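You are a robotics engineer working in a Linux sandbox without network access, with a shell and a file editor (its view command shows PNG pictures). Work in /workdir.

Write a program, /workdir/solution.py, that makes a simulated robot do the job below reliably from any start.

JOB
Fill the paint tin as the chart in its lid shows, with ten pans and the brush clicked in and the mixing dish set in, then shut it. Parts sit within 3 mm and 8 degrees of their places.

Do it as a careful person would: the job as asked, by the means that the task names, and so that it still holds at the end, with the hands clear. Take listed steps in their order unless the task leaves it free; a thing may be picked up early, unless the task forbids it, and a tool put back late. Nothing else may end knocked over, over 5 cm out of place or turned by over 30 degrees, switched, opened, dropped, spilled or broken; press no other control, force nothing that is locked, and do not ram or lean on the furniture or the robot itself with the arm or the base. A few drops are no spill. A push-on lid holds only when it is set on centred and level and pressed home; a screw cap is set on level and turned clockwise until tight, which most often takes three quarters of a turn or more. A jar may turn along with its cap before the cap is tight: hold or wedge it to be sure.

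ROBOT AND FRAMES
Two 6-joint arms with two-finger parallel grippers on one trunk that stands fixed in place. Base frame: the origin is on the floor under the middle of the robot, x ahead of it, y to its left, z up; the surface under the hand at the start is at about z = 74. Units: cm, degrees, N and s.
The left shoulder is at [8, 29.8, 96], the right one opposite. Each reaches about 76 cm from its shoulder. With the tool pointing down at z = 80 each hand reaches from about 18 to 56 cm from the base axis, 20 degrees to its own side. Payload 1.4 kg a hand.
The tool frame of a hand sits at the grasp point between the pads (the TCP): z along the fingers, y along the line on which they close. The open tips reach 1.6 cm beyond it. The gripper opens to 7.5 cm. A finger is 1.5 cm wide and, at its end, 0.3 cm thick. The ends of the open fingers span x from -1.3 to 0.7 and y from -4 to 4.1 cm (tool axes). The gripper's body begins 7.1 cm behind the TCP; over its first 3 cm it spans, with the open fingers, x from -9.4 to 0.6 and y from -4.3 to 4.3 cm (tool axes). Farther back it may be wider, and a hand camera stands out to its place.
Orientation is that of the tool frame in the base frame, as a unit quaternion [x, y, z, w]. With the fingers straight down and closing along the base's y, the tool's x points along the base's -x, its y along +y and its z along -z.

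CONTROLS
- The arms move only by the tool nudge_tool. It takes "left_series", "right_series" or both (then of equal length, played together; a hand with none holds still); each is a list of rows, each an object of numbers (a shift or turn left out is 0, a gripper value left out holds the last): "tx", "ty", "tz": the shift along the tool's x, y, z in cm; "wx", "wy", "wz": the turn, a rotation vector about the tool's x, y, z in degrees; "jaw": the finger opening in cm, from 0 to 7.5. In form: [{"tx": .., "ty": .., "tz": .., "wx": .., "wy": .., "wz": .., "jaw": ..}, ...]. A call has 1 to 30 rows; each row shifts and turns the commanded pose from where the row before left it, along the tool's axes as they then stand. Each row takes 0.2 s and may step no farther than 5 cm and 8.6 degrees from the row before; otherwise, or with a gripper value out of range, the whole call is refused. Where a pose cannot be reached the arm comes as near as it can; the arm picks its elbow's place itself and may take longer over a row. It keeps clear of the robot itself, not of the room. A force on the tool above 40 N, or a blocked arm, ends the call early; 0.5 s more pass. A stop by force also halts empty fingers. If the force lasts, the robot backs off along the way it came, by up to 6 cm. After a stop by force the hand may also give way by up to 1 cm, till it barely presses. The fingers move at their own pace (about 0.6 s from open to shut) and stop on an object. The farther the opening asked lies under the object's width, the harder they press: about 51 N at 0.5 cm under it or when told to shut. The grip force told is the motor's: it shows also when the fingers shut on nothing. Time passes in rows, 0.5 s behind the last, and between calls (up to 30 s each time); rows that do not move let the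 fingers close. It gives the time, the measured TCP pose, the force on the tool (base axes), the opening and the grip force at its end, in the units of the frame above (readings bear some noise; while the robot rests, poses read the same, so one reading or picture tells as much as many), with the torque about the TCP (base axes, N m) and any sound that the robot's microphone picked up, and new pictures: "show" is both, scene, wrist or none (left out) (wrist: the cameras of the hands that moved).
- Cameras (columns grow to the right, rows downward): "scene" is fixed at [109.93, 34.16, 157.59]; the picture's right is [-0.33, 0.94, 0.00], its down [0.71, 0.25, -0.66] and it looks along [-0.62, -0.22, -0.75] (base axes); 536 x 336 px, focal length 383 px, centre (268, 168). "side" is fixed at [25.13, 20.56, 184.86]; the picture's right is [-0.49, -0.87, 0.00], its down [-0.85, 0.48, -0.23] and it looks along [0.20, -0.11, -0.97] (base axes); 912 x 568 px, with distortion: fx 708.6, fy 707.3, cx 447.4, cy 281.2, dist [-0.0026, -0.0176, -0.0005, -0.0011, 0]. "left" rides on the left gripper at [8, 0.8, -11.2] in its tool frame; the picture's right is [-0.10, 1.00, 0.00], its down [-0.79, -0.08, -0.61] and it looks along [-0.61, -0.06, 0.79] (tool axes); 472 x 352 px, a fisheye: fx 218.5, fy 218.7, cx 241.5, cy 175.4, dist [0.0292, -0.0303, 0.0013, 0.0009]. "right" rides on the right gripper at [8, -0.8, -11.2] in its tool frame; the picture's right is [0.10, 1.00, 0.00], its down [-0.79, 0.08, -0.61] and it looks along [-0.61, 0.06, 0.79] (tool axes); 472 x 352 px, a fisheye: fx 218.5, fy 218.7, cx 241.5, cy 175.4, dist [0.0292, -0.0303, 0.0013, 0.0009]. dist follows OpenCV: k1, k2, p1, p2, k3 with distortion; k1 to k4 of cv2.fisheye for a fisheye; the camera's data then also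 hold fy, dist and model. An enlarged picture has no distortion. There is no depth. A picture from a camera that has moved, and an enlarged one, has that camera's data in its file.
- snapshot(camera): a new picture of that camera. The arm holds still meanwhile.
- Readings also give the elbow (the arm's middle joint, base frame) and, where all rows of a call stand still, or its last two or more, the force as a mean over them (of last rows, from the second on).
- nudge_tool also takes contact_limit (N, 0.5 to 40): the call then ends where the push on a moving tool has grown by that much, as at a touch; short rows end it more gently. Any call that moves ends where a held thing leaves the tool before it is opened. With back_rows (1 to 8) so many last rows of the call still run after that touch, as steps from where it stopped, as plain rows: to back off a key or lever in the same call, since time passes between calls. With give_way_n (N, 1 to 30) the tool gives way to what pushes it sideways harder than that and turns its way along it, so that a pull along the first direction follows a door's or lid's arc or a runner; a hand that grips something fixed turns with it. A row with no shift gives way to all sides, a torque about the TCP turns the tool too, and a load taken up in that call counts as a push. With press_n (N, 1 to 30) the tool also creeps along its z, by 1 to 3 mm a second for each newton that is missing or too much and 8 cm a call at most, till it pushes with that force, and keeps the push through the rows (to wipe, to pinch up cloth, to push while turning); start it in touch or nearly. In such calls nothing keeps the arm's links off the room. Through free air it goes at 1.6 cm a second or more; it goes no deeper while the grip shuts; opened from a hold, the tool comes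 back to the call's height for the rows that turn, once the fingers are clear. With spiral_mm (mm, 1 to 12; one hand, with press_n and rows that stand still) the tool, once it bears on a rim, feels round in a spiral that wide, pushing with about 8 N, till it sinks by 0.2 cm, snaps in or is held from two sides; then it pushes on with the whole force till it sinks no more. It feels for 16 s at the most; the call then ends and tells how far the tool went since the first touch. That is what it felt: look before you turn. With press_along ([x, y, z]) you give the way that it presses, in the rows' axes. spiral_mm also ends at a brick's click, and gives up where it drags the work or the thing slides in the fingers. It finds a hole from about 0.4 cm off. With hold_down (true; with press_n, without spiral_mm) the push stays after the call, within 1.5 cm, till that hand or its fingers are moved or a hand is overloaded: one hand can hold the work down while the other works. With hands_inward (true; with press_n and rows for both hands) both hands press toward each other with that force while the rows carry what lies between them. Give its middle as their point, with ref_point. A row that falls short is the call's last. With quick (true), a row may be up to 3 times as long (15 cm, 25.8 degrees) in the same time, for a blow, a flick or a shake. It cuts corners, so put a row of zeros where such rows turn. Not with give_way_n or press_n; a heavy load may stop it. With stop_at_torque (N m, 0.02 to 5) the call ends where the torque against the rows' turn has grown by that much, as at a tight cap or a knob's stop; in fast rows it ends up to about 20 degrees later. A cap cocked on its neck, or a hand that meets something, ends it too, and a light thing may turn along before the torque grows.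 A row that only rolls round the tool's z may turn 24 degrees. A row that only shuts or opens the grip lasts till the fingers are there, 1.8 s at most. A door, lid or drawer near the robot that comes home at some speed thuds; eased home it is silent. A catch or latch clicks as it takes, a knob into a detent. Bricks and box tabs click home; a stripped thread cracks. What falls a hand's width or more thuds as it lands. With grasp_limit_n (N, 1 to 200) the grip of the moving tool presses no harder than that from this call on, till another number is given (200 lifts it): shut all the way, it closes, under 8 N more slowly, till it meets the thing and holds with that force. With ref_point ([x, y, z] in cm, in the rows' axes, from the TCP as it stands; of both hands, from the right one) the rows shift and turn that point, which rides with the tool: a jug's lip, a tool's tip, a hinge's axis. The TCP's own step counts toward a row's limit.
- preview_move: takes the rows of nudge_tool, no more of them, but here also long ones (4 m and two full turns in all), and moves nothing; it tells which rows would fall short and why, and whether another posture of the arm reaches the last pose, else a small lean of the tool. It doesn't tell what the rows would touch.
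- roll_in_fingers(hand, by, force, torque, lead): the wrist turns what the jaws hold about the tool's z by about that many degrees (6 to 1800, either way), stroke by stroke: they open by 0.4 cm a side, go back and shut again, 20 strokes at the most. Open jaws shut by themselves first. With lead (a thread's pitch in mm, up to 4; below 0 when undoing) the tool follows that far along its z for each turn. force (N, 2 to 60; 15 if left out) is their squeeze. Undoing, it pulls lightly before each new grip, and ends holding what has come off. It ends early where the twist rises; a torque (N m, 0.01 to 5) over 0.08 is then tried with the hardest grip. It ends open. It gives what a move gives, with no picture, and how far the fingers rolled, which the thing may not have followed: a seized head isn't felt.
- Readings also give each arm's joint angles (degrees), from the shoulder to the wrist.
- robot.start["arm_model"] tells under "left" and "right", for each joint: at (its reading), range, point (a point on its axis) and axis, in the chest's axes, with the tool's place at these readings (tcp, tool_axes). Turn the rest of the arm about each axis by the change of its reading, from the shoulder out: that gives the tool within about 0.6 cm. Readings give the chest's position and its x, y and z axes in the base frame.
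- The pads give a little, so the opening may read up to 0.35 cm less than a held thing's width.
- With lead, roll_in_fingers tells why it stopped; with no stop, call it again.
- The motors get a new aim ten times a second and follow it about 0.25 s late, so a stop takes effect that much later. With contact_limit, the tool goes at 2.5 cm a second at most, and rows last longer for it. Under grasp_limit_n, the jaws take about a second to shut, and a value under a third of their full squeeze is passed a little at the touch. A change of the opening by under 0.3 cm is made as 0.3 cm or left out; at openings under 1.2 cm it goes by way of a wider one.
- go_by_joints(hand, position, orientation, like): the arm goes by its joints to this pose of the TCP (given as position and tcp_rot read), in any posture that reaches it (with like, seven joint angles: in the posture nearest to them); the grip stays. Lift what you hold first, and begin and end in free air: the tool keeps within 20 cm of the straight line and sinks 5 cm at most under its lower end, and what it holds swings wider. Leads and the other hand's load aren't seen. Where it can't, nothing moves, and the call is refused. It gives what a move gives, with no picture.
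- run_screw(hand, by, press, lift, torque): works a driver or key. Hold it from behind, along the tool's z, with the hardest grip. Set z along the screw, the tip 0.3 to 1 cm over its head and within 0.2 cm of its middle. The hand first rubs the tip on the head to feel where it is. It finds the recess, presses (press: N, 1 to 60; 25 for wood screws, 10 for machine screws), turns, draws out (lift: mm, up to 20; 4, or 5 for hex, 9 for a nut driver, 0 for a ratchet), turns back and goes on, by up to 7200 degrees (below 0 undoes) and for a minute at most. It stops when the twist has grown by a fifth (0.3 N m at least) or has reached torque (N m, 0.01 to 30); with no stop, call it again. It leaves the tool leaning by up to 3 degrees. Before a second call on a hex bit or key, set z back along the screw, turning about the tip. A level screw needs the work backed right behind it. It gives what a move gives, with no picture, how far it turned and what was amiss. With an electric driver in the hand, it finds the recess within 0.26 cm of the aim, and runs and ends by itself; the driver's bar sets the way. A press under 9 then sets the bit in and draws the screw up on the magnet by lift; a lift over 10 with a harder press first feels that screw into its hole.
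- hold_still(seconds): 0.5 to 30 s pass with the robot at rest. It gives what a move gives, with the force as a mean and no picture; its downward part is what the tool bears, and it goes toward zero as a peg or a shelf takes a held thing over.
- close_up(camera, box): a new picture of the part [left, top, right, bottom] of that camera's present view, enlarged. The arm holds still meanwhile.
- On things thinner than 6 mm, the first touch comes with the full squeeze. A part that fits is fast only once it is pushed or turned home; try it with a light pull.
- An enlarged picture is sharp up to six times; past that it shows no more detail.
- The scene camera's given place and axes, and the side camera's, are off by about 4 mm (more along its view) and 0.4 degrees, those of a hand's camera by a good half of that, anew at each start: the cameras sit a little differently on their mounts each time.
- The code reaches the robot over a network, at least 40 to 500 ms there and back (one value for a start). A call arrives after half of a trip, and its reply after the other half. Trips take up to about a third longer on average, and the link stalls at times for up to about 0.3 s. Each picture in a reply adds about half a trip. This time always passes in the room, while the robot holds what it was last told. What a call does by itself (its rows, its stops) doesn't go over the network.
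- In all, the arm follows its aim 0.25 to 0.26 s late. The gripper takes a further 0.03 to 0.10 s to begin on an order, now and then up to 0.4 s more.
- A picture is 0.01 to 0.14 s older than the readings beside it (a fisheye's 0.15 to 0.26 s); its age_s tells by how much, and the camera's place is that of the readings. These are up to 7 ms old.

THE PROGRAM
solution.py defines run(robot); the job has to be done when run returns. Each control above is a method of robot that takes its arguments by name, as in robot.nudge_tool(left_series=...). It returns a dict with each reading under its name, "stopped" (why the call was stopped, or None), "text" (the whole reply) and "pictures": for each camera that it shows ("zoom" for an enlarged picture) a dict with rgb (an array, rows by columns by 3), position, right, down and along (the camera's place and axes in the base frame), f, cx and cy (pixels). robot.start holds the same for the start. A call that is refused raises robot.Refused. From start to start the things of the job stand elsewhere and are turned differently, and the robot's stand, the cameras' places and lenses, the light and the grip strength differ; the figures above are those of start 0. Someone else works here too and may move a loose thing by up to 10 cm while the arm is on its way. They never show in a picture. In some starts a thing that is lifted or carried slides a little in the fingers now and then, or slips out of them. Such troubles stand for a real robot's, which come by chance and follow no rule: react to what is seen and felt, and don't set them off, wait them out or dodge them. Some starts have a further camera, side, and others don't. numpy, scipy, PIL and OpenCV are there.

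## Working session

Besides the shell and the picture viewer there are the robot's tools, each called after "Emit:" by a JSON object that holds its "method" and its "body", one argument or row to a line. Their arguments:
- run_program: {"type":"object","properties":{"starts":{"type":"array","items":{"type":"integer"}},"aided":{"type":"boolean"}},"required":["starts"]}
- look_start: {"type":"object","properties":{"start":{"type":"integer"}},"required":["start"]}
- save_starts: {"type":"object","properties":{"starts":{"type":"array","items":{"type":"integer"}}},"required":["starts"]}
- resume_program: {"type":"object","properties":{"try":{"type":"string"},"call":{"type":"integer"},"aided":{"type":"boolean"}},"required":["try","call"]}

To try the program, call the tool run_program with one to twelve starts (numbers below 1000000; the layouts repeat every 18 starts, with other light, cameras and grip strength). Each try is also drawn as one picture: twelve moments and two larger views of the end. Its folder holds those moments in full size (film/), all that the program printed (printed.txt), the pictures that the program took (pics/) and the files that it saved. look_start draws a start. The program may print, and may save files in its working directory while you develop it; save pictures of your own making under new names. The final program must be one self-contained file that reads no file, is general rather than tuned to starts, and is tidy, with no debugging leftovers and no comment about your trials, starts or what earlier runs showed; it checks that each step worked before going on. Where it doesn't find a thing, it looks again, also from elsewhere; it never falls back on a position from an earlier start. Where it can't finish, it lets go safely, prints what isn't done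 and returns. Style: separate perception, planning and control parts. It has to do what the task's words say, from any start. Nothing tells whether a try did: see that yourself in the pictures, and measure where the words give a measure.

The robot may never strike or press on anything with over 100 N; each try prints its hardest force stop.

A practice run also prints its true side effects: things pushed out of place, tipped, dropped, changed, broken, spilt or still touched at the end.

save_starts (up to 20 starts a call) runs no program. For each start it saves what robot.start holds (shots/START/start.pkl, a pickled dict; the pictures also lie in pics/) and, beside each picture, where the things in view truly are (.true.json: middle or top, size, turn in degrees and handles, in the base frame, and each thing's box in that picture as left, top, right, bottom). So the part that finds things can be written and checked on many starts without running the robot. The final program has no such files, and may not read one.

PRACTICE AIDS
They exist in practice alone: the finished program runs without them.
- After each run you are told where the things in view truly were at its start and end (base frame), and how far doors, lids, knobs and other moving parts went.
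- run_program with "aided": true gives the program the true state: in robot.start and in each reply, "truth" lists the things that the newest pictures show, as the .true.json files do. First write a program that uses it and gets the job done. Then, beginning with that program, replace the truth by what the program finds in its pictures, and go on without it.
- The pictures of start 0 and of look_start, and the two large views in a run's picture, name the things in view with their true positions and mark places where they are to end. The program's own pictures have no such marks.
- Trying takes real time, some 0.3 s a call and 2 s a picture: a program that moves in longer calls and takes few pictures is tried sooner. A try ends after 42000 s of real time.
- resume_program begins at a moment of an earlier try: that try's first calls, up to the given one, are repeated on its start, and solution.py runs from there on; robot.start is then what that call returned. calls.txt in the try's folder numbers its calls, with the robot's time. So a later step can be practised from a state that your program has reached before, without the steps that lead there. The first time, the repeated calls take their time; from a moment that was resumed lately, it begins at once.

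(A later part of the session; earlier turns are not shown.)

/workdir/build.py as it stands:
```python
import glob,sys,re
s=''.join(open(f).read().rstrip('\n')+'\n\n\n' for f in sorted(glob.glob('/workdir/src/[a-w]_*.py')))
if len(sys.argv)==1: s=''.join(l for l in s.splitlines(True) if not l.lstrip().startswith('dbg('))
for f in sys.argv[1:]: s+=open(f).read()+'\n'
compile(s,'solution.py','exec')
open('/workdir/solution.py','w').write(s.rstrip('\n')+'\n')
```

```bash
cd /workdir && python3 lint.py; python3 build.py && wc -l solution.py && grep -n -i "dbg\|LIDNOW\|pickle\|open(" solution.py | head
```

```text
unused local label_edges eye
unused local paint_edges extra
unused local pan_outline extra
unused local pan_edges extra
unused local near_paint_edges extra
unused local far_rim_edges extra
unused local dish_edges extra
unused local ferrule_ends extra
unused local hair_edges extra
unused local dish_sights eye
2733 lines
2731 solution.py
```

```bash
cd /workdir && python3 lint.py | tail -3; python3 build.py && wc -l solution.py && grep -n -i "dbg\|LIDNOW\|pickle\|open(" solution.py | head; ls runs | tail -8
```

```text
unused local hair_edges extra
unused local dish_sights eye
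2733 lines
2731 solution.py
048_start3
048_start7
049_start12
049_start13
050_start14
050_start16
050_start26
050_start35
```

```bash
cd /workdir && cat src/w_run.py
```

```text
# =============================================================================
# The job
# =============================================================================


def search_round_tin(hands, scene, name):
    look_round_tin(hands, scene)
    if scene.get(name) is None:
        search_near(nearest_hand(hands, scene.tin[:3, 3]), scene, name, scene.tin[:3, 3])


def look_closer(hands, scene, name):
    """Read the paint of the loose pans from close by, the spare ones first, until one has this name."""
    pans = [part for part in scene.loose if part.name in PAINTS and name in scene.chart]
    names = [part.name for part in pans] + list(scene.seated)
    for part in sorted(pans, key=lambda part: part.name in scene.chart and names.count(part.name) == 1):
        hand = best_hand(hands, scene, part)
        if hover_over(hand, scene, part) is None and scene.get(name) is None:
            search_near(hand, scene, part.name, part.position)
        if scene.get(name) is not None:
            break


def find_part(hands, scene, name, or_stand_in=False):
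    """The part of this name, sought ever more widely if it is not known; or None."""
    while scene.get(name) is None:
        made = scene.searches[name]
        stand_in = scene.stand_in(name, 12.0 if made < 3 else np.inf) if or_stand_in else None
        if stand_in is not None or made == 2 + len(SURVEYS):
            return stand_in
        scene.searches[name] += 1
        dbg('SEARCH', name, made)
        if made < 2:
            (search_round_tin, look_closer)[made](hands, scene, name)
        else:
            survey_parts(hands, scene, SURVEYS[made - 2], lambda: scene.get(name) is not None)
    return scene.get(name)


def fill_seat(hands, scene, name):
    """Keep at one part until it is in its seat, or is nowhere to be found."""
    kins = [hand.kin for hand in hands]
    for _ in range(10):
        part = None if name in scene.seated else find_part(hands, scene, name, True)
        if part is None:
            return
        dbg('PART', name, _, part.name, part.position)
        if seating_cost(kins, scene, name) > DRAG_COST:
            move_tin(hands, scene, lambda scene: filling_cost(kins, scene))
        place_part(hands, scene, part, name)


def check_seats(hands, scene):
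    """Look over the filled tin. Parts that turn up elsewhere lose their seats; gives those seen nowhere."""
    doubtful = sorted(scene.seated)
    for hand in glances(hands, scene):
        if see_tin(hand, scene):
            doubtful = [name for name in doubtful if not is_seated(hand, scene, name)]
        dbg('CHECK', doubtful)
        if not doubtful:
            break
    unseen = []
    for name in doubtful:
        scene.seated.remove(name)
        part = find_part(hands, scene, name)
        if part is None or scene.in_seat(part):
            scene.seat(name)
            unseen += [name] * (part is None)
    return unseen


def guarded(step, hands, *arguments):
    """Run a step. If a move is refused or a measurement breaks down, let go and give None."""
    try:
        return step(hands, *arguments)
    except Exception as trouble:
        dbg('TROUBLE', traceback.format_exc())
        print(f"The step {step.__name__} was broken off: {trouble}")
        for hand in hands:
            hand.free()
        return None


def take_stock(hands, scene):
    """Find the tin, its chart and the parts. False if there is nothing to work on."""
    for hand in reversed(hands):
        hand.calibrate()
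    if not survey_tin(hands, scene):
        return False
    for survey in SURVEYS:
        survey_parts(hands, scene, survey, lambda: not scene.missing())
        if len(scene.missing()) <= 2:
            break
    if len(scene.missing()) == len(scene.seats):
        return False
    scene.set_fence()
    dbg('MISSING', scene.missing(), scene.fence)
    return True


def do_job(hands, scene):
    """Gives a list of what is not done."""
    if not any(guarded(take_stock, hands, scene) for _ in range(2)):
        return ["the open tin and its parts were not found"]
    for _ in range(3):
        for name in scene.seats:
            guarded(fill_seat, hands, scene, name)
        unseen = guarded(check_seats, hands, scene) or []
        undone = [f"{name} is not in its place" for name in scene.seats if name not in scene.seated]
        dbg('FILLED', undone, unseen)
        if not undone:
            break
    else:
        return undone + ["the lid is left open"]
    if not any(guarded(shut_lid, hands, scene) for _ in range(2)):
        undone.append("the lid was not heard and seen to shut")
    return undone + [f"{name} was put in, but was not seen there in the end" for name in unseen]


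def run(robot):
    hands, scene = make_hands(robot), Scene()
    undone = do_job(hands, scene)
    for hand in hands:
        hand.park(scene.fence)
    print("Not done: " + "; ".join(undone) + "." if undone else "The tin is filled and shut.")
```

```bash
cd /workdir && rm -rf src_ctx13 && cp -r src src_ctx13 && python3 build.py src/x2.py && wc -l solution.py
```

```text
2821 solution.py
```

Emit:
{"method": "run_program", "body": {
  "starts": [44,49,36,37,38,39,40,41,42,45,46,47],
  "aided": true
}}

```text
start 44: the program ran to its end; ended at 2057 s after 1163 calls; force stops 1, the hardest at 40 N; side effects: none; picture: runs/051_start44/film.png
truly, at the start (base frame, cm): paint tin middle [47.2, 9.3, 75.6], turned 94.0 degrees; mixing dish middle [71.5, 24.3, 75.3], turned 48.0 degrees; yellow paint pan middle [54.5, 23.8, 75.3], turned 27.0 degrees; orange paint pan middle [71.5, -10.5, 75.3], turned 134.0 degrees; red paint pan middle [56.8, 37.0, 75.3], turned 145.0 degrees; pink paint pan middle [48.1, -15.5, 75.3], turned 79.0 degrees; purple paint pan middle [51.6, 39.5, 75.3], turned 9.0 degrees; blue paint pan middle [49.4, -25.8, 75.3], turned 110.0 degrees; teal paint pan middle [58.1, -23.7, 75.3], turned -142.0 degrees; green paint pan middle [44.8, 35.9, 74.9], turned 164.0 degrees; brown paint pan middle [65.1, -26.2, 75.3], turned -118.0 degrees; black paint pan middle [64.1, 33.3, 75.3], turned -163.0 degrees; pocket brush middle [69.2, 35.2, 75.8], turned -90.0 degrees; white paint pan middle [53.6, -29.8, 75.3], turned -91.0 degrees; paint tin lid middle [35.5, 8.5, 74.7], turned to 178.7 degrees (shut 0.0, open 180.0); grey paint pan middle [61.1, 23.3, 75.3], turned -80.0 degrees
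truly, at the end (base frame, cm): paint tin middle [49.1, 2.8, 75.4], turned 42.0 degrees; mixing dish middle [53.3, 6.7, 75.7], turned -138.0 degrees; yellow paint pan middle [42.2, 0.3, 75.7], turned -138.0 degrees; orange paint pan middle [43.8, 1.8, 75.7], turned 42.0 degrees; red paint pan middle [45.5, 3.2, 75.7], turned 42.0 degrees; pink paint pan middle [47.1, 4.7, 75.7], turned 42.0 degrees; purple paint pan middle [48.7, 6.2, 75.7], turned -137.0 degrees; blue paint pan middle [45.8, -3.7, 75.7], turned -139.0 degrees; teal paint pan middle [47.4, -2.3, 75.7], turned -138.0 degrees; green paint pan middle [49.1, -0.8, 75.7], turned 42.0 degrees; brown paint pan middle [50.7, 0.7, 75.7], turned 42.0 degrees; black paint pan middle [52.3, 2.2, 75.7], turned 42.0 degrees; pocket brush middle [47.2, 1.2, 75.8], turned 42.0 degrees; white paint pan middle [53.6, -29.8, 75.3], turned -91.0 degrees
truly, parts that move: paint tin lid turns from 0 (shut) to 180 (open) degrees: 178.7 at the start, -0 to 180 on the way, -0 at the end
The tin is filled and shut.

start 49: the program ran to its end; ended at 1278 s after 853 calls; force stops 0; side effects: none; picture: runs/051_start49/film.png
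truly, at the start (base frame, cm): paint tin middle [47.7, 9.2, 75.4], turned 93.0 degrees; mixing dish middle [66.7, 27.6, 75.3], turned 25.0 degrees; yellow paint pan middle [40.3, 34.4, 75.1], turned -100.0 degrees; orange paint pan middle [61.5, -9.8, 75.3], turned 103.0 degrees; red paint pan middle [54.2, 46.9, 75.3], turned 59.0 degrees; pink paint pan middle [42.4, -25.3, 75.3], turned -165.0 degrees; purple paint pan middle [49.7, 33.7, 75.3], turned -18.0 degrees; blue paint pan middle [41.2, -13.8, 75.3], turned -56.0 degrees; teal paint pan middle [65.9, 2.4, 75.3], turned -179.0 degrees; green paint pan middle [57.3, 39.2, 75.3], turned -39.0 degrees; brown paint pan middle [64.1, -17.1, 75.3], turned -167.0 degrees; black paint pan middle [49.0, 43.6, 75.3], turned 3.0 degrees; pocket brush middle [64.0, 40.9, 75.8], turned -91.0 degrees; white paint pan middle [47.7, -23.9, 75.3], turned -92.0 degrees; grey paint pan middle [55.8, 29.1, 75.3], turned -80.0 degrees; paint tin lid middle [35.9, 8.6, 75.4], turned to 180.0 degrees (shut 0.0, open 180.0)
truly, at the end (base frame, cm): paint tin middle [50.5, 5.2, 75.4], turned 36.0 degrees; mixing dish middle [55.2, 8.7, 75.7], turned 36.0 degrees; yellow paint pan middle [43.4, 3.4, 75.7], turned 36.0 degrees; orange paint pan middle [45.2, 4.7, 75.7], turned -144.0 degrees; red paint pan middle [47.0, 6.0, 75.7], turned -144.0 degrees; pink paint pan middle [48.7, 7.3, 75.7], turned 36.0 degrees; purple paint pan middle [50.5, 8.6, 75.7], turned -144.0 degrees; blue paint pan middle [46.6, -0.9, 75.7], turned -144.0 degrees; teal paint pan middle [48.4, 0.3, 75.7], turned 36.0 degrees; green paint pan middle [50.1, 1.6, 75.7], turned -144.0 degrees; brown paint pan middle [51.9, 2.9, 75.7], turned 36.0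 degrees; black paint pan middle [53.7, 4.2, 75.7], turned -144.0 degrees; pocket brush middle [48.5, 3.8, 75.8], turned 36.0 degrees; white paint pan middle [47.7, -23.9, 75.3], turned -92.0 degrees; grey paint pan middle [55.8, 29.1, 75.3], turned -80.0 degrees
truly, parts that move: paint tin lid turns from 0 (shut) to 180 (open) degrees: 180 at the start, -0 to 180 on the way, -0 at the end
The tin is filled and shut.

start 36: the program ran to its end; ended at 1145 s after 715 calls; force stops 0; side effects: none; picture: runs/051_start36/film.png
truly, at the start (base frame, cm): paint tin middle [43.9, 14.4, 75.4], turned 58.0 degrees; mixing dish middle [66.7, 15.8, 75.3], turned 32.0 degrees; yellow paint pan middle [64.1, 32.8, 75.3], turned -132.0 degrees; orange paint pan middle [58.9, -4.4, 75.3], turned -87.0 degrees; red paint pan middle [46.6, 38.3, 75.3], turned 85.0 degrees; pink paint pan middle [42.0, -15.2, 75.3], turned -122.0 degrees; purple paint pan middle [51.5, 34.2, 75.3], turned 49.0 degrees; blue paint pan middle [49.7, -8.4, 75.3], turned 43.0 degrees; teal paint pan middle [53.6, -26.2, 75.3], turned 0.0 degrees; green paint pan middle [69.0, 25.7, 75.3], turned -161.0 degrees; brown paint pan middle [66.6, 1.7, 75.3], turned -122.0 degrees; black paint pan middle [50.1, 48.4, 75.3], turned 54.0 degrees; pocket brush middle [64.2, 45.2, 75.8], turned -90.0 degrees; paint tin lid middle [33.9, 20.7, 75.4], turned to 180.0 degrees (shut 0.0, open 180.0); grey paint pan middle [56.1, 33.3, 75.3], turned -80.0 degrees; white paint pan middle [48.6, -19.8, 75.3], turned -91.0 degrees
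truly, at the end (base frame, cm): paint tin middle [43.7, 14.4, 75.4], turned 56.0 degrees; mixing dish middle [46.9, 19.2, 75.7], turned -124.0 degrees; yellow paint pan middle [37.6, 10.3, 75.7], turned -124.0 degrees; orange paint pan middle [38.9, 12.1, 75.7], turned -125.0 degrees; pink paint pan middle [41.4, 15.7, 75.7], turned -125.0 degrees; purple paint pan middle [42.6, 17.5, 75.7], turned 56.0 degrees; blue paint pan middle [42.1, 7.2, 75.7], turned 56.0 degrees; teal paint pan middle [43.4, 9.0, 75.7], turned 56.0 degrees; green paint pan middle [44.6, 10.9, 75.7], turned -124.0 degrees; brown paint pan middle [45.8, 12.7, 75.7], turned -124.0 degrees; black paint pan middle [47.1, 14.5, 75.7], turned 56.0 degrees; pocket brush middle [42.2, 12.2, 75.9], turned 55.0 degrees; grey paint pan middle [56.1, 33.3, 75.3], turned -80.0 degrees; white paint pan middle [48.6, -19.8, 75.3], turned -91.0 degrees; paint tin lid middle [43.7, 14.4, 76.8], turned to -0.0 degrees (shut 0.0, open 180.0)
truly, parts that move: paint tin lid turns from 0 (shut) to 180 (open) degrees: 180 at the start, -0 to 180 on the way, -0 at the end
The tin is filled and shut.

start 37: the program ran to its end; ended at 1308 s after 987 calls; force stops 0; side effects: none; picture: runs/051_start37/film.png
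truly, at the start (base frame, cm): paint tin middle [31.2, 26.7, 75.4], turned 45.0 degrees; mixing dish middle [15.8, 64.7, 75.3], turned 59.0 degrees; yellow paint pan middle [32.7, 53.4, 75.3], turned 112.0 degrees; orange paint pan middle [52.2, 25.1, 75.3], turned 36.0 degrees; red paint pan middle [11.3, 45.8, 75.3], turned -145.0 degrees; pink paint pan middle [51.5, 6.3, 75.3], turned 147.0 degrees; purple paint pan middle [14.6, 55.9, 75.3], turned 131.0 degrees; blue paint pan middle [44.2, 12.3, 75.3], turned 122.0 degrees; teal paint pan middle [66.6, 26.4, 75.3], turned 21.0 degrees; green paint pan middle [12.2, 51.9, 75.3], turned -122.0 degrees; brown paint pan middle [54.6, 38.2, 75.3], turned -179.0 degrees; black paint pan middle [19.6, 55.9, 75.3], turned 144.0 degrees; pocket brush middle [25.2, 64.5, 75.8], turned -46.0 degrees; brush rest middle [24.6, 65.1, 75.4], turned -46.0 degrees; grey paint pan middle [27.7, 50.3, 75.3], turned -35.0 degrees; paint tin lid middle [22.9, 35.0, 75.4], turned to 180.0 degrees (shut 0.0, open 180.0)
truly, at the end (base frame, cm): paint tin middle [32.4, 26.5, 75.4], turned 21.0 degrees; mixing dish middle [37.8, 28.5, 75.7], turned -159.0 degrees; yellow paint pan middle [25.0, 26.6, 75.7], turned -159.0 degrees; orange paint pan middle [27.1, 27.3, 75.7], turned 21.0 degrees; pink paint pan middle [31.2, 28.9, 75.7], turned -159.0 degrees; purple paint pan middle [33.3, 29.7, 75.7], turned 21.0 degrees; blue paint pan middle [27.0, 21.5, 75.7], turned -159.0 degrees; teal paint pan middle [29.0, 22.3, 75.7], turned 21.0 degrees; green paint pan middle [31.1, 23.1, 75.7], turned -160.0 degrees; brown paint pan middle [33.1, 23.9, 75.7], turned -159.0 degrees; black paint pan middle [35.2, 24.6, 75.7], turned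 21.0 degrees; pocket brush middle [30.0, 25.6, 75.8], turned 21.0 degrees; grey paint pan middle [27.8, 50.3, 75.3], turned -35.0 degrees; paint tin lid middle [32.4, 26.5, 76.8], turned to -0.0 degrees (shut 0.0, open 180.0); brush rest middle [25.0, 65.6, 75.4], turned -45.0 degrees; grey work mat middle [43.9, 33.6, 74.4], turned -46.0 degrees
truly, parts that move: paint tin lid turns from 0 (shut) to 180 (open) degrees: 180 at the start, -0 to 180 on the way, -0 at the end
The tin is filled and shut.

start 38: the program ran to its end; ended at 1038 s after 769 calls; force stops 0; side effects: none; picture: runs/051_start38/film.png
truly, at the start (base frame, cm): paint tin middle [44.2, 6.5, 75.4], turned 2.0 degrees; mixing dish middle [56.0, 47.8, 75.3], turned -77.0 degrees; yellow paint pan middle [54.5, 38.7, 75.3], turned 72.0 degrees; orange paint pan middle [60.4, -17.0, 75.3], turned -104.0 degrees; red paint pan middle [62.7, 24.0, 75.3], turned 17.0 degrees; pink paint pan middle [35.4, -10.7, 74.5], turned 15.0 degrees; purple paint pan middle [39.6, 38.0, 74.9], turned -145.0 degrees; blue paint pan middle [46.2, -30.2, 75.3], turned 160.0 degrees; teal paint pan middle [57.3, -9.6, 75.3], turned -15.0 degrees; green paint pan middle [68.7, 11.0, 75.3], turned -16.0 degrees; brown paint pan middle [53.5, -34.0, 75.3], turned 166.0 degrees; black paint pan middle [47.3, 42.9, 75.3], turned -113.0 degrees; pocket brush middle [64.2, 40.2, 75.8], turned -90.0 degrees; white paint pan middle [48.6, -24.8, 75.3], turned -91.0 degrees
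truly, at the end (base frame, cm): paint tin middle [44.3, 6.5, 75.4], turned 2.0 degrees; mixing dish middle [50.1, 6.5, 75.9], turned -179.0 degrees; yellow paint pan middle [37.5, 9.0, 75.7], turned 2.0 degrees; orange paint pan middle [39.7, 9.1, 75.7], turned -178.0 degrees; red paint pan middle [41.9, 9.2, 75.7], turned 3.0 degrees; pink paint pan middle [44.1, 9.2, 75.7], turned -178.0 degrees; purple paint pan middle [46.3, 9.3, 75.7], turned -178.0 degrees; blue paint pan middle [37.6, 3.6, 75.7], turned -178.0 degrees; teal paint pan middle [39.8, 3.7, 75.7], turned 2.0 degrees; green paint pan middle [42.0, 3.8, 75.7], turned 2.0 degrees; brown paint pan middle [44.2, 3.8, 75.7], turned -178.0 degrees; black paint pan middle [46.4, 3.9, 75.7], turned -179.0 degrees; pocket brush middle [41.8, 6.5, 75.8], turned 2.0 degrees; white paint pan middle [48.6, -24.8, 75.3], turned -91.0 degrees; grey paint pan middle [56.1, 28.3, 75.3], turned -79.0 degrees
truly, parts that move: paint tin lid turns from 0 (shut) to 180 (open) degrees: 180 at the start, 0.2 to 180 on the way, 0.2 at the end
The tin is filled and shut.

start 39: the program ran to its end; ended at 1204 s after 849 calls; force stops 0; side effects: none; picture: runs/051_start39/film.png
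truly, at the start (base frame, cm): paint tin middle [41.1, 19.2, 75.4], turned -133.0 degrees; mixing dish middle [57.8, 46.3, 75.3], turned -148.0 degrees; yellow paint pan middle [48.9, 52.1, 75.3], turned -2.0 degrees; orange paint pan middle [53.2, -21.2, 75.3], turned -132.0 degrees; red paint pan middle [62.5, 21.8, 75.3], turned -78.0 degrees; pink paint pan middle [40.7, -8.1, 75.2], turned 141.0 degrees; purple paint pan middle [62.0, 27.3, 75.3], turned -163.0 degrees; blue paint pan middle [46.0, -4.0, 75.3], turned 126.0 degrees; teal paint pan middle [61.8, -19.7, 75.3], turned -134.0 degrees; green paint pan middle [50.8, 42.5, 75.3], turned 55.0 degrees; brown paint pan middle [62.0, -9.6, 75.3], turned 105.0 degrees; black paint pan middle [45.0, 45.8, 75.3], turned 76.0 degrees; pocket brush middle [64.2, 50.2, 75.8], turned -90.0 degrees; grey paint pan middle [56.1, 38.3, 75.3], turned -80.0 degrees; white paint pan middle [48.6, -14.8, 75.3], turned -91.0 degrees; paint tin lid middle [49.8, 11.2, 75.4], turned to 180.0 degrees (shut 0.0, open 180.0)
truly, at the end (base frame, cm): paint tin middle [41.2, 19.0, 75.4], turned -132.0 degrees; mixing dish middle [37.3, 14.7, 75.7], turned 48.0 degrees; yellow paint pan middle [47.8, 22.2, 75.7], turned 48.0 degrees; orange paint pan middle [46.3, 20.6, 75.7], turned 48.0 degrees; red paint pan middle [44.8, 19.0, 75.7], turned -131.0 degrees; pink paint pan middle [43.3, 17.3, 75.7], turned -132.0 degrees; purple paint pan middle [41.9, 15.7, 75.7], turned -132.0 degrees; blue paint pan middle [43.7, 25.8, 75.7], turned -132.0 degrees; teal paint pan middle [42.3, 24.2, 75.7], turned -131.0 degrees; green paint pan middle [40.8, 22.6, 75.7], turned 47.0 degrees; brown paint pan middle [39.3, 20.9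, 75.7], turned -133.0 degrees; black paint pan middle [37.9, 19.3, 75.7], turned 47.0 degrees; pocket brush middle [42.9, 20.8, 75.8], turned -132.0 degrees; paint tin lid middle [41.2, 19.0, 76.8], turned to -0.0 degrees (shut 0.0, open 180.0); grey paint pan middle [56.1, 38.3, 75.3], turned -80.0 degrees
truly, parts that move: paint tin lid turns from 0 (shut) to 180 (open) degrees: 180 at the start, -0 to 180 on the way, -0 at the end
Not done: the lid was not heard and seen to shut.

start 40: the program ran to its end; ended at 1338 s after 852 calls; force stops 0; side effects: none; picture: runs/051_start40/film.png
truly, at the start (base frame, cm): paint tin middle [51.7, 12.9, 75.4], turned -170.0 degrees; mixing dish middle [62.6, 27.9, 75.3], turned -6.0 degrees; yellow paint pan middle [52.7, 43.0, 75.3], turned -101.0 degrees; orange paint pan middle [56.0, -31.4, 75.3], turned -120.0 degrees; red paint pan middle [66.7, 17.4, 75.3], turned 180.0 degrees; pink paint pan middle [43.0, -8.6, 75.3], turned -30.0 degrees; purple paint pan middle [42.7, 41.7, 75.3], turned 143.0 degrees; blue paint pan middle [39.7, -14.1, 75.3], turned -53.0 degrees; teal paint pan middle [66.0, -13.3, 75.3], turned 157.0 degrees; green paint pan middle [46.9, 44.3, 75.3], turned 10.0 degrees; brown paint pan middle [57.3, -8.0, 75.3], turned -87.0 degrees; black paint pan middle [59.7, 50.1, 75.3], turned -30.0 degrees; pocket brush middle [63.1, 42.1, 75.8], turned -90.0 degrees; white paint pan middle [47.1, -22.8, 75.3], turned -92.0 degrees
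truly, at the end (base frame, cm): paint tin middle [52.6, 12.4, 75.4], turned -170.0 degrees; mixing dish middle [46.8, 11.4, 75.7], turned 10.0 degrees; yellow paint pan middle [59.7, 10.9, 75.7], turned -170.0 degrees; orange paint pan middle [57.6, 10.5, 75.7], turned 10.0 degrees; red paint pan middle [55.4, 10.1, 75.7], turned -170.0 degrees; pink paint pan middle [53.2, 9.8, 75.7], turned 9.0 degrees; purple paint pan middle [51.1, 9.4, 75.7], turned -170.0 degrees; blue paint pan middle [58.8, 16.2, 75.7], turned 10.0 degrees; teal paint pan middle [56.6, 15.8, 75.7], turned -170.0 degrees; green paint pan middle [54.5, 15.5, 75.7], turned 10.0 degrees; brown paint pan middle [52.3, 15.1, 75.7], turned 10.0 degrees; black paint pan middle [50.1, 14.7, 75.7], turned 9.0 degrees; pocket brush middle [55.0, 12.8, 75.8], turned -169.0 degrees; white paint pan middle [47.1, -22.8, 75.3], turned -92.0 degrees; grey paint pan middle [54.9, 30.2, 75.3], turned -80.0 degrees
truly, parts that move: paint tin lid turns from 0 (shut) to 180 (open) degrees: 180 at the start, 2.6 to 180 on the way, 2.6 at the end
Not done: the lid was not heard and seen to shut.

start 41: the program ran to its end; ended at 1135 s after 826 calls; force stops 2, the hardest at 46 N; side effects: none; picture: runs/051_start41/film.png
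truly, at the start (base frame, cm): paint tin middle [39.6, 10.4, 75.4], turned -171.0 degrees; mixing dish middle [56.0, 48.1, 75.3], turned 96.0 degrees; yellow paint pan middle [58.2, 42.7, 75.3], turned 145.0 degrees; orange paint pan middle [60.0, -0.2, 75.3], turned 130.0 degrees; red paint pan middle [55.8, 32.6, 75.3], turned -98.0 degrees; pink paint pan middle [47.7, -31.9, 75.3], turned 121.0 degrees; purple paint pan middle [48.4, 42.5, 75.3], turned -23.0 degrees; blue paint pan middle [41.2, -11.1, 75.3], turned 148.0 degrees; teal paint pan middle [61.7, -7.8, 75.3], turned -93.0 degrees; green paint pan middle [47.6, 34.2, 75.3], turned -1.0 degrees; brown paint pan middle [56.9, -23.1, 75.3], turned -47.0 degrees; black paint pan middle [42.2, 38.3, 75.3], turned 57.0 degrees; pocket brush middle [63.7, 39.8, 75.8], turned -91.0 degrees; white paint pan middle [46.5, -24.7, 75.3], turned -93.0 degrees; grey paint pan middle [55.3, 28.1, 75.3], turned -81.0 degrees; paint tin lid middle [41.5, -1.2, 75.4], turned to 180.0 degrees (shut 0.0, open 180.0)
truly, at the end (base frame, cm): paint tin middle [42.5, 10.1, 75.4], turned 158.0 degrees; mixing dish middle [37.1, 12.3, 75.7], turned -21.0 degrees; yellow paint pan middle [47.8, 5.1, 75.7], turned 159.0 degrees; orange paint pan middle [45.8, 5.9, 75.7], turned 158.0 degrees; red paint pan middle [43.7, 6.7, 75.7], turned -23.0 degrees; pink paint pan middle [41.7, 7.5, 75.7], turned 158.0 degrees; purple paint pan middle [39.6, 8.4, 75.7], turned -22.0 degrees; blue paint pan middle [49.8, 10.1, 75.7], turned 158.0 degrees; teal paint pan middle [47.8, 10.9, 75.7], turned 159.0 degrees; green paint pan middle [45.7, 11.7, 75.7], turned -22.0 degrees; brown paint pan middle [43.7, 12.6, 75.7], turned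 -22.0 degrees; black paint pan middle [41.6, 13.4, 75.7], turned -21.0 degrees; pocket brush middle [44.8, 9.2, 75.8], turned 159.0 degrees; white paint pan middle [46.5, -24.7, 75.3], turned -93.0 degrees; grey paint pan middle [55.3, 28.1, 75.3], turned -81.0 degrees; paint tin lid middle [42.5, 10.1, 76.8], turned to -0.0 degrees (shut 0.0, open 180.0)
truly, parts that move: paint tin lid turns from 0 (shut) to 180 (open) degrees: 180 at the start, -0 to 180 on the way, -0 at the end
The tin is filled and shut.

start 42: the program ran to its end; ended at 8000 s after 5294 calls; force stops 28, the hardest at 62 N; side effects: none; picture: runs/051_start42/film.png
truly, at the start (base frame, cm): paint tin middle [41.7, 12.4, 75.4], turned 14.0 degrees; mixing dish middle [48.9, 41.6, 75.3], turned 166.0 degrees; yellow paint pan middle [54.5, 19.4, 75.3], turned 2.0 degrees; orange paint pan middle [65.3, -13.6, 75.3], turned 83.0 degrees; red paint pan middle [41.2, 37.5, 75.3], turned -143.0 degrees; pink paint pan middle [40.3, -11.6, 75.0], turned 88.0 degrees; purple paint pan middle [58.5, 45.0, 75.3], turned 22.0 degrees; blue paint pan middle [45.1, -16.8, 75.3], turned 72.0 degrees; teal paint pan middle [61.0, -4.9, 75.3], turned -119.0 degrees; green paint pan middle [58.8, 21.8, 75.3], turned 62.0 degrees; brown paint pan middle [61.0, -30.0, 75.3], turned -21.0 degrees; black paint pan middle [58.0, 32.9, 75.3], turned -164.0 degrees; pocket brush middle [64.2, 40.2, 75.8], turned -90.0 degrees; paint tin lid middle [38.9, 23.9, 75.4], turned to 180.0 degrees (shut 0.0, open 180.0); grey work mat middle [56.0, 5.0, 74.4], turned -90.0 degrees; white paint pan middle [48.6, -24.8, 75.3], turned -91.0 degrees
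truly, at the end (base frame, cm): paint tin middle [41.8, 12.3, 75.4], turned 15.0 degrees; mixing dish middle [47.4, 13.8, 75.7], turned 15.0 degrees; yellow paint pan middle [34.6, 13.1, 75.7], turned 15.0 degrees; orange paint pan middle [36.7, 13.7, 75.7], turned 15.0 degrees; red paint pan middle [38.8, 14.3, 75.7], turned -165.0 degrees; pink paint pan middle [40.9, 14.8, 75.7], turned 15.0 degrees; purple paint pan middle [43.1, 15.4, 75.7], turned 15.0 degrees; blue paint pan middle [36.0, 7.9, 75.7], turned 15.0 degrees; teal paint pan middle [38.1, 8.5, 75.7], turned -165.0 degrees; green paint pan middle [40.2, 9.0, 75.7], turned -165.0 degrees; brown paint pan middle [44.4, 10.2, 75.7], turned 15.0 degrees; black paint pan middle [54.6, 17.4, 75.3], turned 89.0 degrees; pocket brush middle [39.4, 11.6, 75.8], turned 14.0 degrees; paint tin lid middle [38.8, 23.7, 75.4], turned to 180.0 degrees (shut 0.0, open 180.0); grey paint pan middle [56.1, 28.3, 75.3], turned -79.0 degrees
truly, parts that move: paint tin lid turns from 0 (shut) to 180 (open) degrees: 180 at the start, 180 to 180 on the way, 180 at the end
Not done: brown is not in its place; black is not in its place; the lid is left open.

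start 45: the program ran to its end; ended at 1252 s after 916 calls; force stops 1, the hardest at 40 N; side effects: none; picture: runs/051_start45/film.png
truly, at the start (base frame, cm): paint tin middle [52.9, 8.8, 75.4], turned 91.0 degrees; mixing dish middle [39.7, 35.2, 75.3], turned 6.0 degrees; yellow paint pan middle [64.2, 15.8, 75.3], turned -16.0 degrees; orange paint pan middle [60.0, -9.3, 75.3], turned 17.0 degrees; red paint pan middle [51.3, 40.2, 75.3], turned -154.0 degrees; pink paint pan middle [42.1, -5.8, 75.3], turned 121.0 degrees; purple paint pan middle [53.2, 45.4, 75.3], turned 10.0 degrees; blue paint pan middle [42.6, -20.1, 75.3], turned -93.0 degrees; teal paint pan middle [59.7, -28.4, 75.3], turned 67.0 degrees; green paint pan middle [58.3, 20.7, 75.3], turned 96.0 degrees; brown paint pan middle [62.5, -22.9, 75.3], turned 54.0 degrees; black paint pan middle [66.4, 32.8, 75.3], turned -140.0 degrees; pocket brush middle [62.7, 41.8, 75.8], turned -89.0 degrees; white paint pan middle [48.2, -23.4, 75.3], turned -90.0 degrees; grey paint pan middle [54.8, 29.8, 75.3], turned -79.0 degrees; paint tin lid middle [41.1, 8.7, 75.4], turned to 180.0 degrees (shut 0.0, open 180.0)
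truly, at the end (base frame, cm): paint tin middle [51.0, 6.6, 75.4], turned 38.0 degrees; yellow paint pan middle [44.0, 4.6, 75.7], turned -142.0 degrees; orange paint pan middle [45.7, 6.0, 75.7], turned 38.0 degrees; red paint pan middle [47.5, 7.3, 75.7], turned 38.0 degrees; pink paint pan middle [49.2, 8.6, 75.7], turned 38.0 degrees; purple paint pan middle [51.0, 10.0, 75.7], turned -142.0 degrees; blue paint pan middle [47.3, 0.3, 75.7], turned 37.0 degrees; teal paint pan middle [49.0, 1.7, 75.7], turned -142.0 degrees; green paint pan middle [50.8, 3.0, 75.7], turned 38.0 degrees; brown paint pan middle [52.5, 4.4, 75.7], turned 38.0 degrees; black paint pan middle [54.3, 5.7, 75.7], turned 37.0 degrees; pocket brush middle [49.0, 5.1, 75.8], turned 37.0 degrees; white paint pan middle [48.2, -23.4, 75.3], turned -90.0 degrees; grey paint pan middle [54.8, 29.8, 75.3], turned -79.0 degrees; brush rest middle [62.7, 42.6, 75.4], turned -89.0 degrees
truly, parts that move: paint tin lid turns from 0 (shut) to 180 (open) degrees: 180 at the start, -0 to 180 on the way, -0 at the end
The tin is filled and shut.

start 46: the program ran to its end; ended at 1111 s after 723 calls; force stops 0; side effects: none; picture: runs/051_start46/film.png
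truly, at the start (base frame, cm): paint tin middle [43.0, 14.1, 75.6], turned 91.0 degrees; mixing dish middle [42.7, 27.3, 75.3], turned 112.0 degrees; yellow paint pan middle [41.9, 37.0, 75.3], turned 39.0 degrees; orange paint pan middle [56.4, 5.0, 75.3], turned 127.0 degrees; red paint pan middle [57.2, 13.5, 75.3], turned 86.0 degrees; pink paint pan middle [43.2, -3.4, 75.3], turned -117.0 degrees; purple paint pan middle [54.9, 20.0, 75.3], turned 60.0 degrees; blue paint pan middle [46.6, 1.0, 75.3], turned -57.0 degrees; teal paint pan middle [60.6, -19.3, 75.3], turned -125.0 degrees; green paint pan middle [58.6, 49.8, 75.3], turned 67.0 degrees; brown paint pan middle [58.6, -3.4, 75.3], turned -46.0 degrees; black paint pan middle [45.2, 42.4, 75.3], turned -55.0 degrees; pocket brush middle [64.2, 45.2, 75.8], turned -90.0 degrees; paint tin lid middle [31.3, 13.8, 74.7], turned to 180.0 degrees (shut 0.0, open 180.0); white paint pan middle [48.6, -19.8, 75.3], turned -91.0 degrees; grey paint pan middle [56.1, 33.3, 75.3], turned -80.0 degrees
truly, at the end (base frame, cm): paint tin middle [42.0, 11.4, 75.4], turned 65.0 degrees; orange paint pan middle [37.6, 8.3, 75.7], turned 65.0 degrees; red paint pan middle [38.5, 10.3, 75.7], turned -115.0 degrees; pink paint pan middle [39.5, 12.3, 75.7], turned -115.0 degrees; purple paint pan middle [40.4, 14.3, 75.7], turned 65.0 degrees; blue paint pan middle [41.5, 4.1, 75.7], turned -115.0 degrees; teal paint pan middle [42.5, 6.1, 75.7], turned -115.0 degrees; green paint pan middle [43.4, 8.0, 75.7], turned -115.0 degrees; brown paint pan middle [44.3, 10.0, 75.7], turned -115.0 degrees; black paint pan middle [45.3, 12.0, 75.7], turned 65.0 degrees; pocket brush middle [40.9, 9.2, 75.9], turned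 64.0 degrees; grey paint pan middle [56.1, 33.3, 75.3], turned -80.0 degrees; white paint pan middle [48.6, -19.8, 75.3], turned -91.0 degrees; paint tin lid middle [42.0, 11.4, 76.8], turned to -0.0 degrees (shut 0.0, open 180.0)
truly, parts that move: paint tin lid turns from 0 (shut) to 180 (open) degrees: 180 at the start, -0 to 180 on the way, -0 at the end
The tin is filled and shut.

start 47: the program ran to its end; ended at 1048 s after 749 calls; force stops 0; side effects: none; picture: runs/051_start47/film.png
truly, at the start (base frame, cm): paint tin middle [39.3, -6.7, 75.3], turned -5.0 degrees; mixing dish middle [55.2, 42.6, 75.3], turned -125.0 degrees; yellow paint pan middle [68.2, 17.0, 75.3], turned -134.0 degrees; orange paint pan middle [63.9, -5.1, 75.3], turned 70.0 degrees; red paint pan middle [51.0, 34.1, 75.3], turned 153.0 degrees; pink paint pan middle [42.2, -22.9, 75.3], turned -98.0 degrees; purple paint pan middle [55.2, 5.3, 75.3], turned -78.0 degrees; blue paint pan middle [50.7, -34.7, 75.3], turned 169.0 degrees; teal paint pan middle [62.6, -28.5, 75.3], turned -4.0 degrees; green paint pan middle [40.5, 26.7, 75.1], turned 29.0 degrees; brown paint pan middle [60.6, -37.5, 75.3], turned 65.0 degrees; black paint pan middle [64.0, 7.6, 75.3], turned -80.0 degrees; pocket brush middle [64.2, 35.2, 75.8], turned -90.0 degrees; paint tin lid middle [40.3, 5.1, 75.4], turned to 180.0 degrees (shut 0.0, open 180.0); grey paint pan middle [56.1, 23.3, 75.3], turned -80.0 degrees; grey work mat middle [56.0, 0.0, 74.4], turned -90.0 degrees
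truly, at the end (base frame, cm): paint tin middle [44.0, -6.2, 75.4], turned 25.0 degrees; mixing dish middle [49.2, -3.8, 75.7], turned -155.0 degrees; yellow paint pan middle [36.6, -6.6, 75.7], turned -155.0 degrees; orange paint pan middle [38.7, -5.7, 75.7], turned -156.0 degrees; red paint pan middle [40.7, -4.8, 75.7], turned -156.0 degrees; pink paint pan middle [42.7, -3.9, 75.7], turned 25.0 degrees; purple paint pan middle [44.7, -3.0, 75.7], turned 25.0 degrees; blue paint pan middle [38.9, -11.5, 75.7], turned -155.0 degrees; teal paint pan middle [40.9, -10.6, 75.7], turned -155.0 degrees; green paint pan middle [42.9, -9.7, 75.7], turned 24.0 degrees; brown paint pan middle [44.9, -8.8, 75.7], turned -155.0 degrees; black paint pan middle [46.9, -7.9, 75.7], turned -155.0 degrees; pocket brush middle [41.7, -7.3, 75.8], turned 24.0 degrees; white paint pan middle [48.6, -29.8, 75.3], turned -91.0 degrees
truly, parts that move: paint tin lid turns from 0 (shut) to 180 (open) degrees: 180 at the start, -0 to 180 on the way, -0 at the end
The tin is filled and shut.
```

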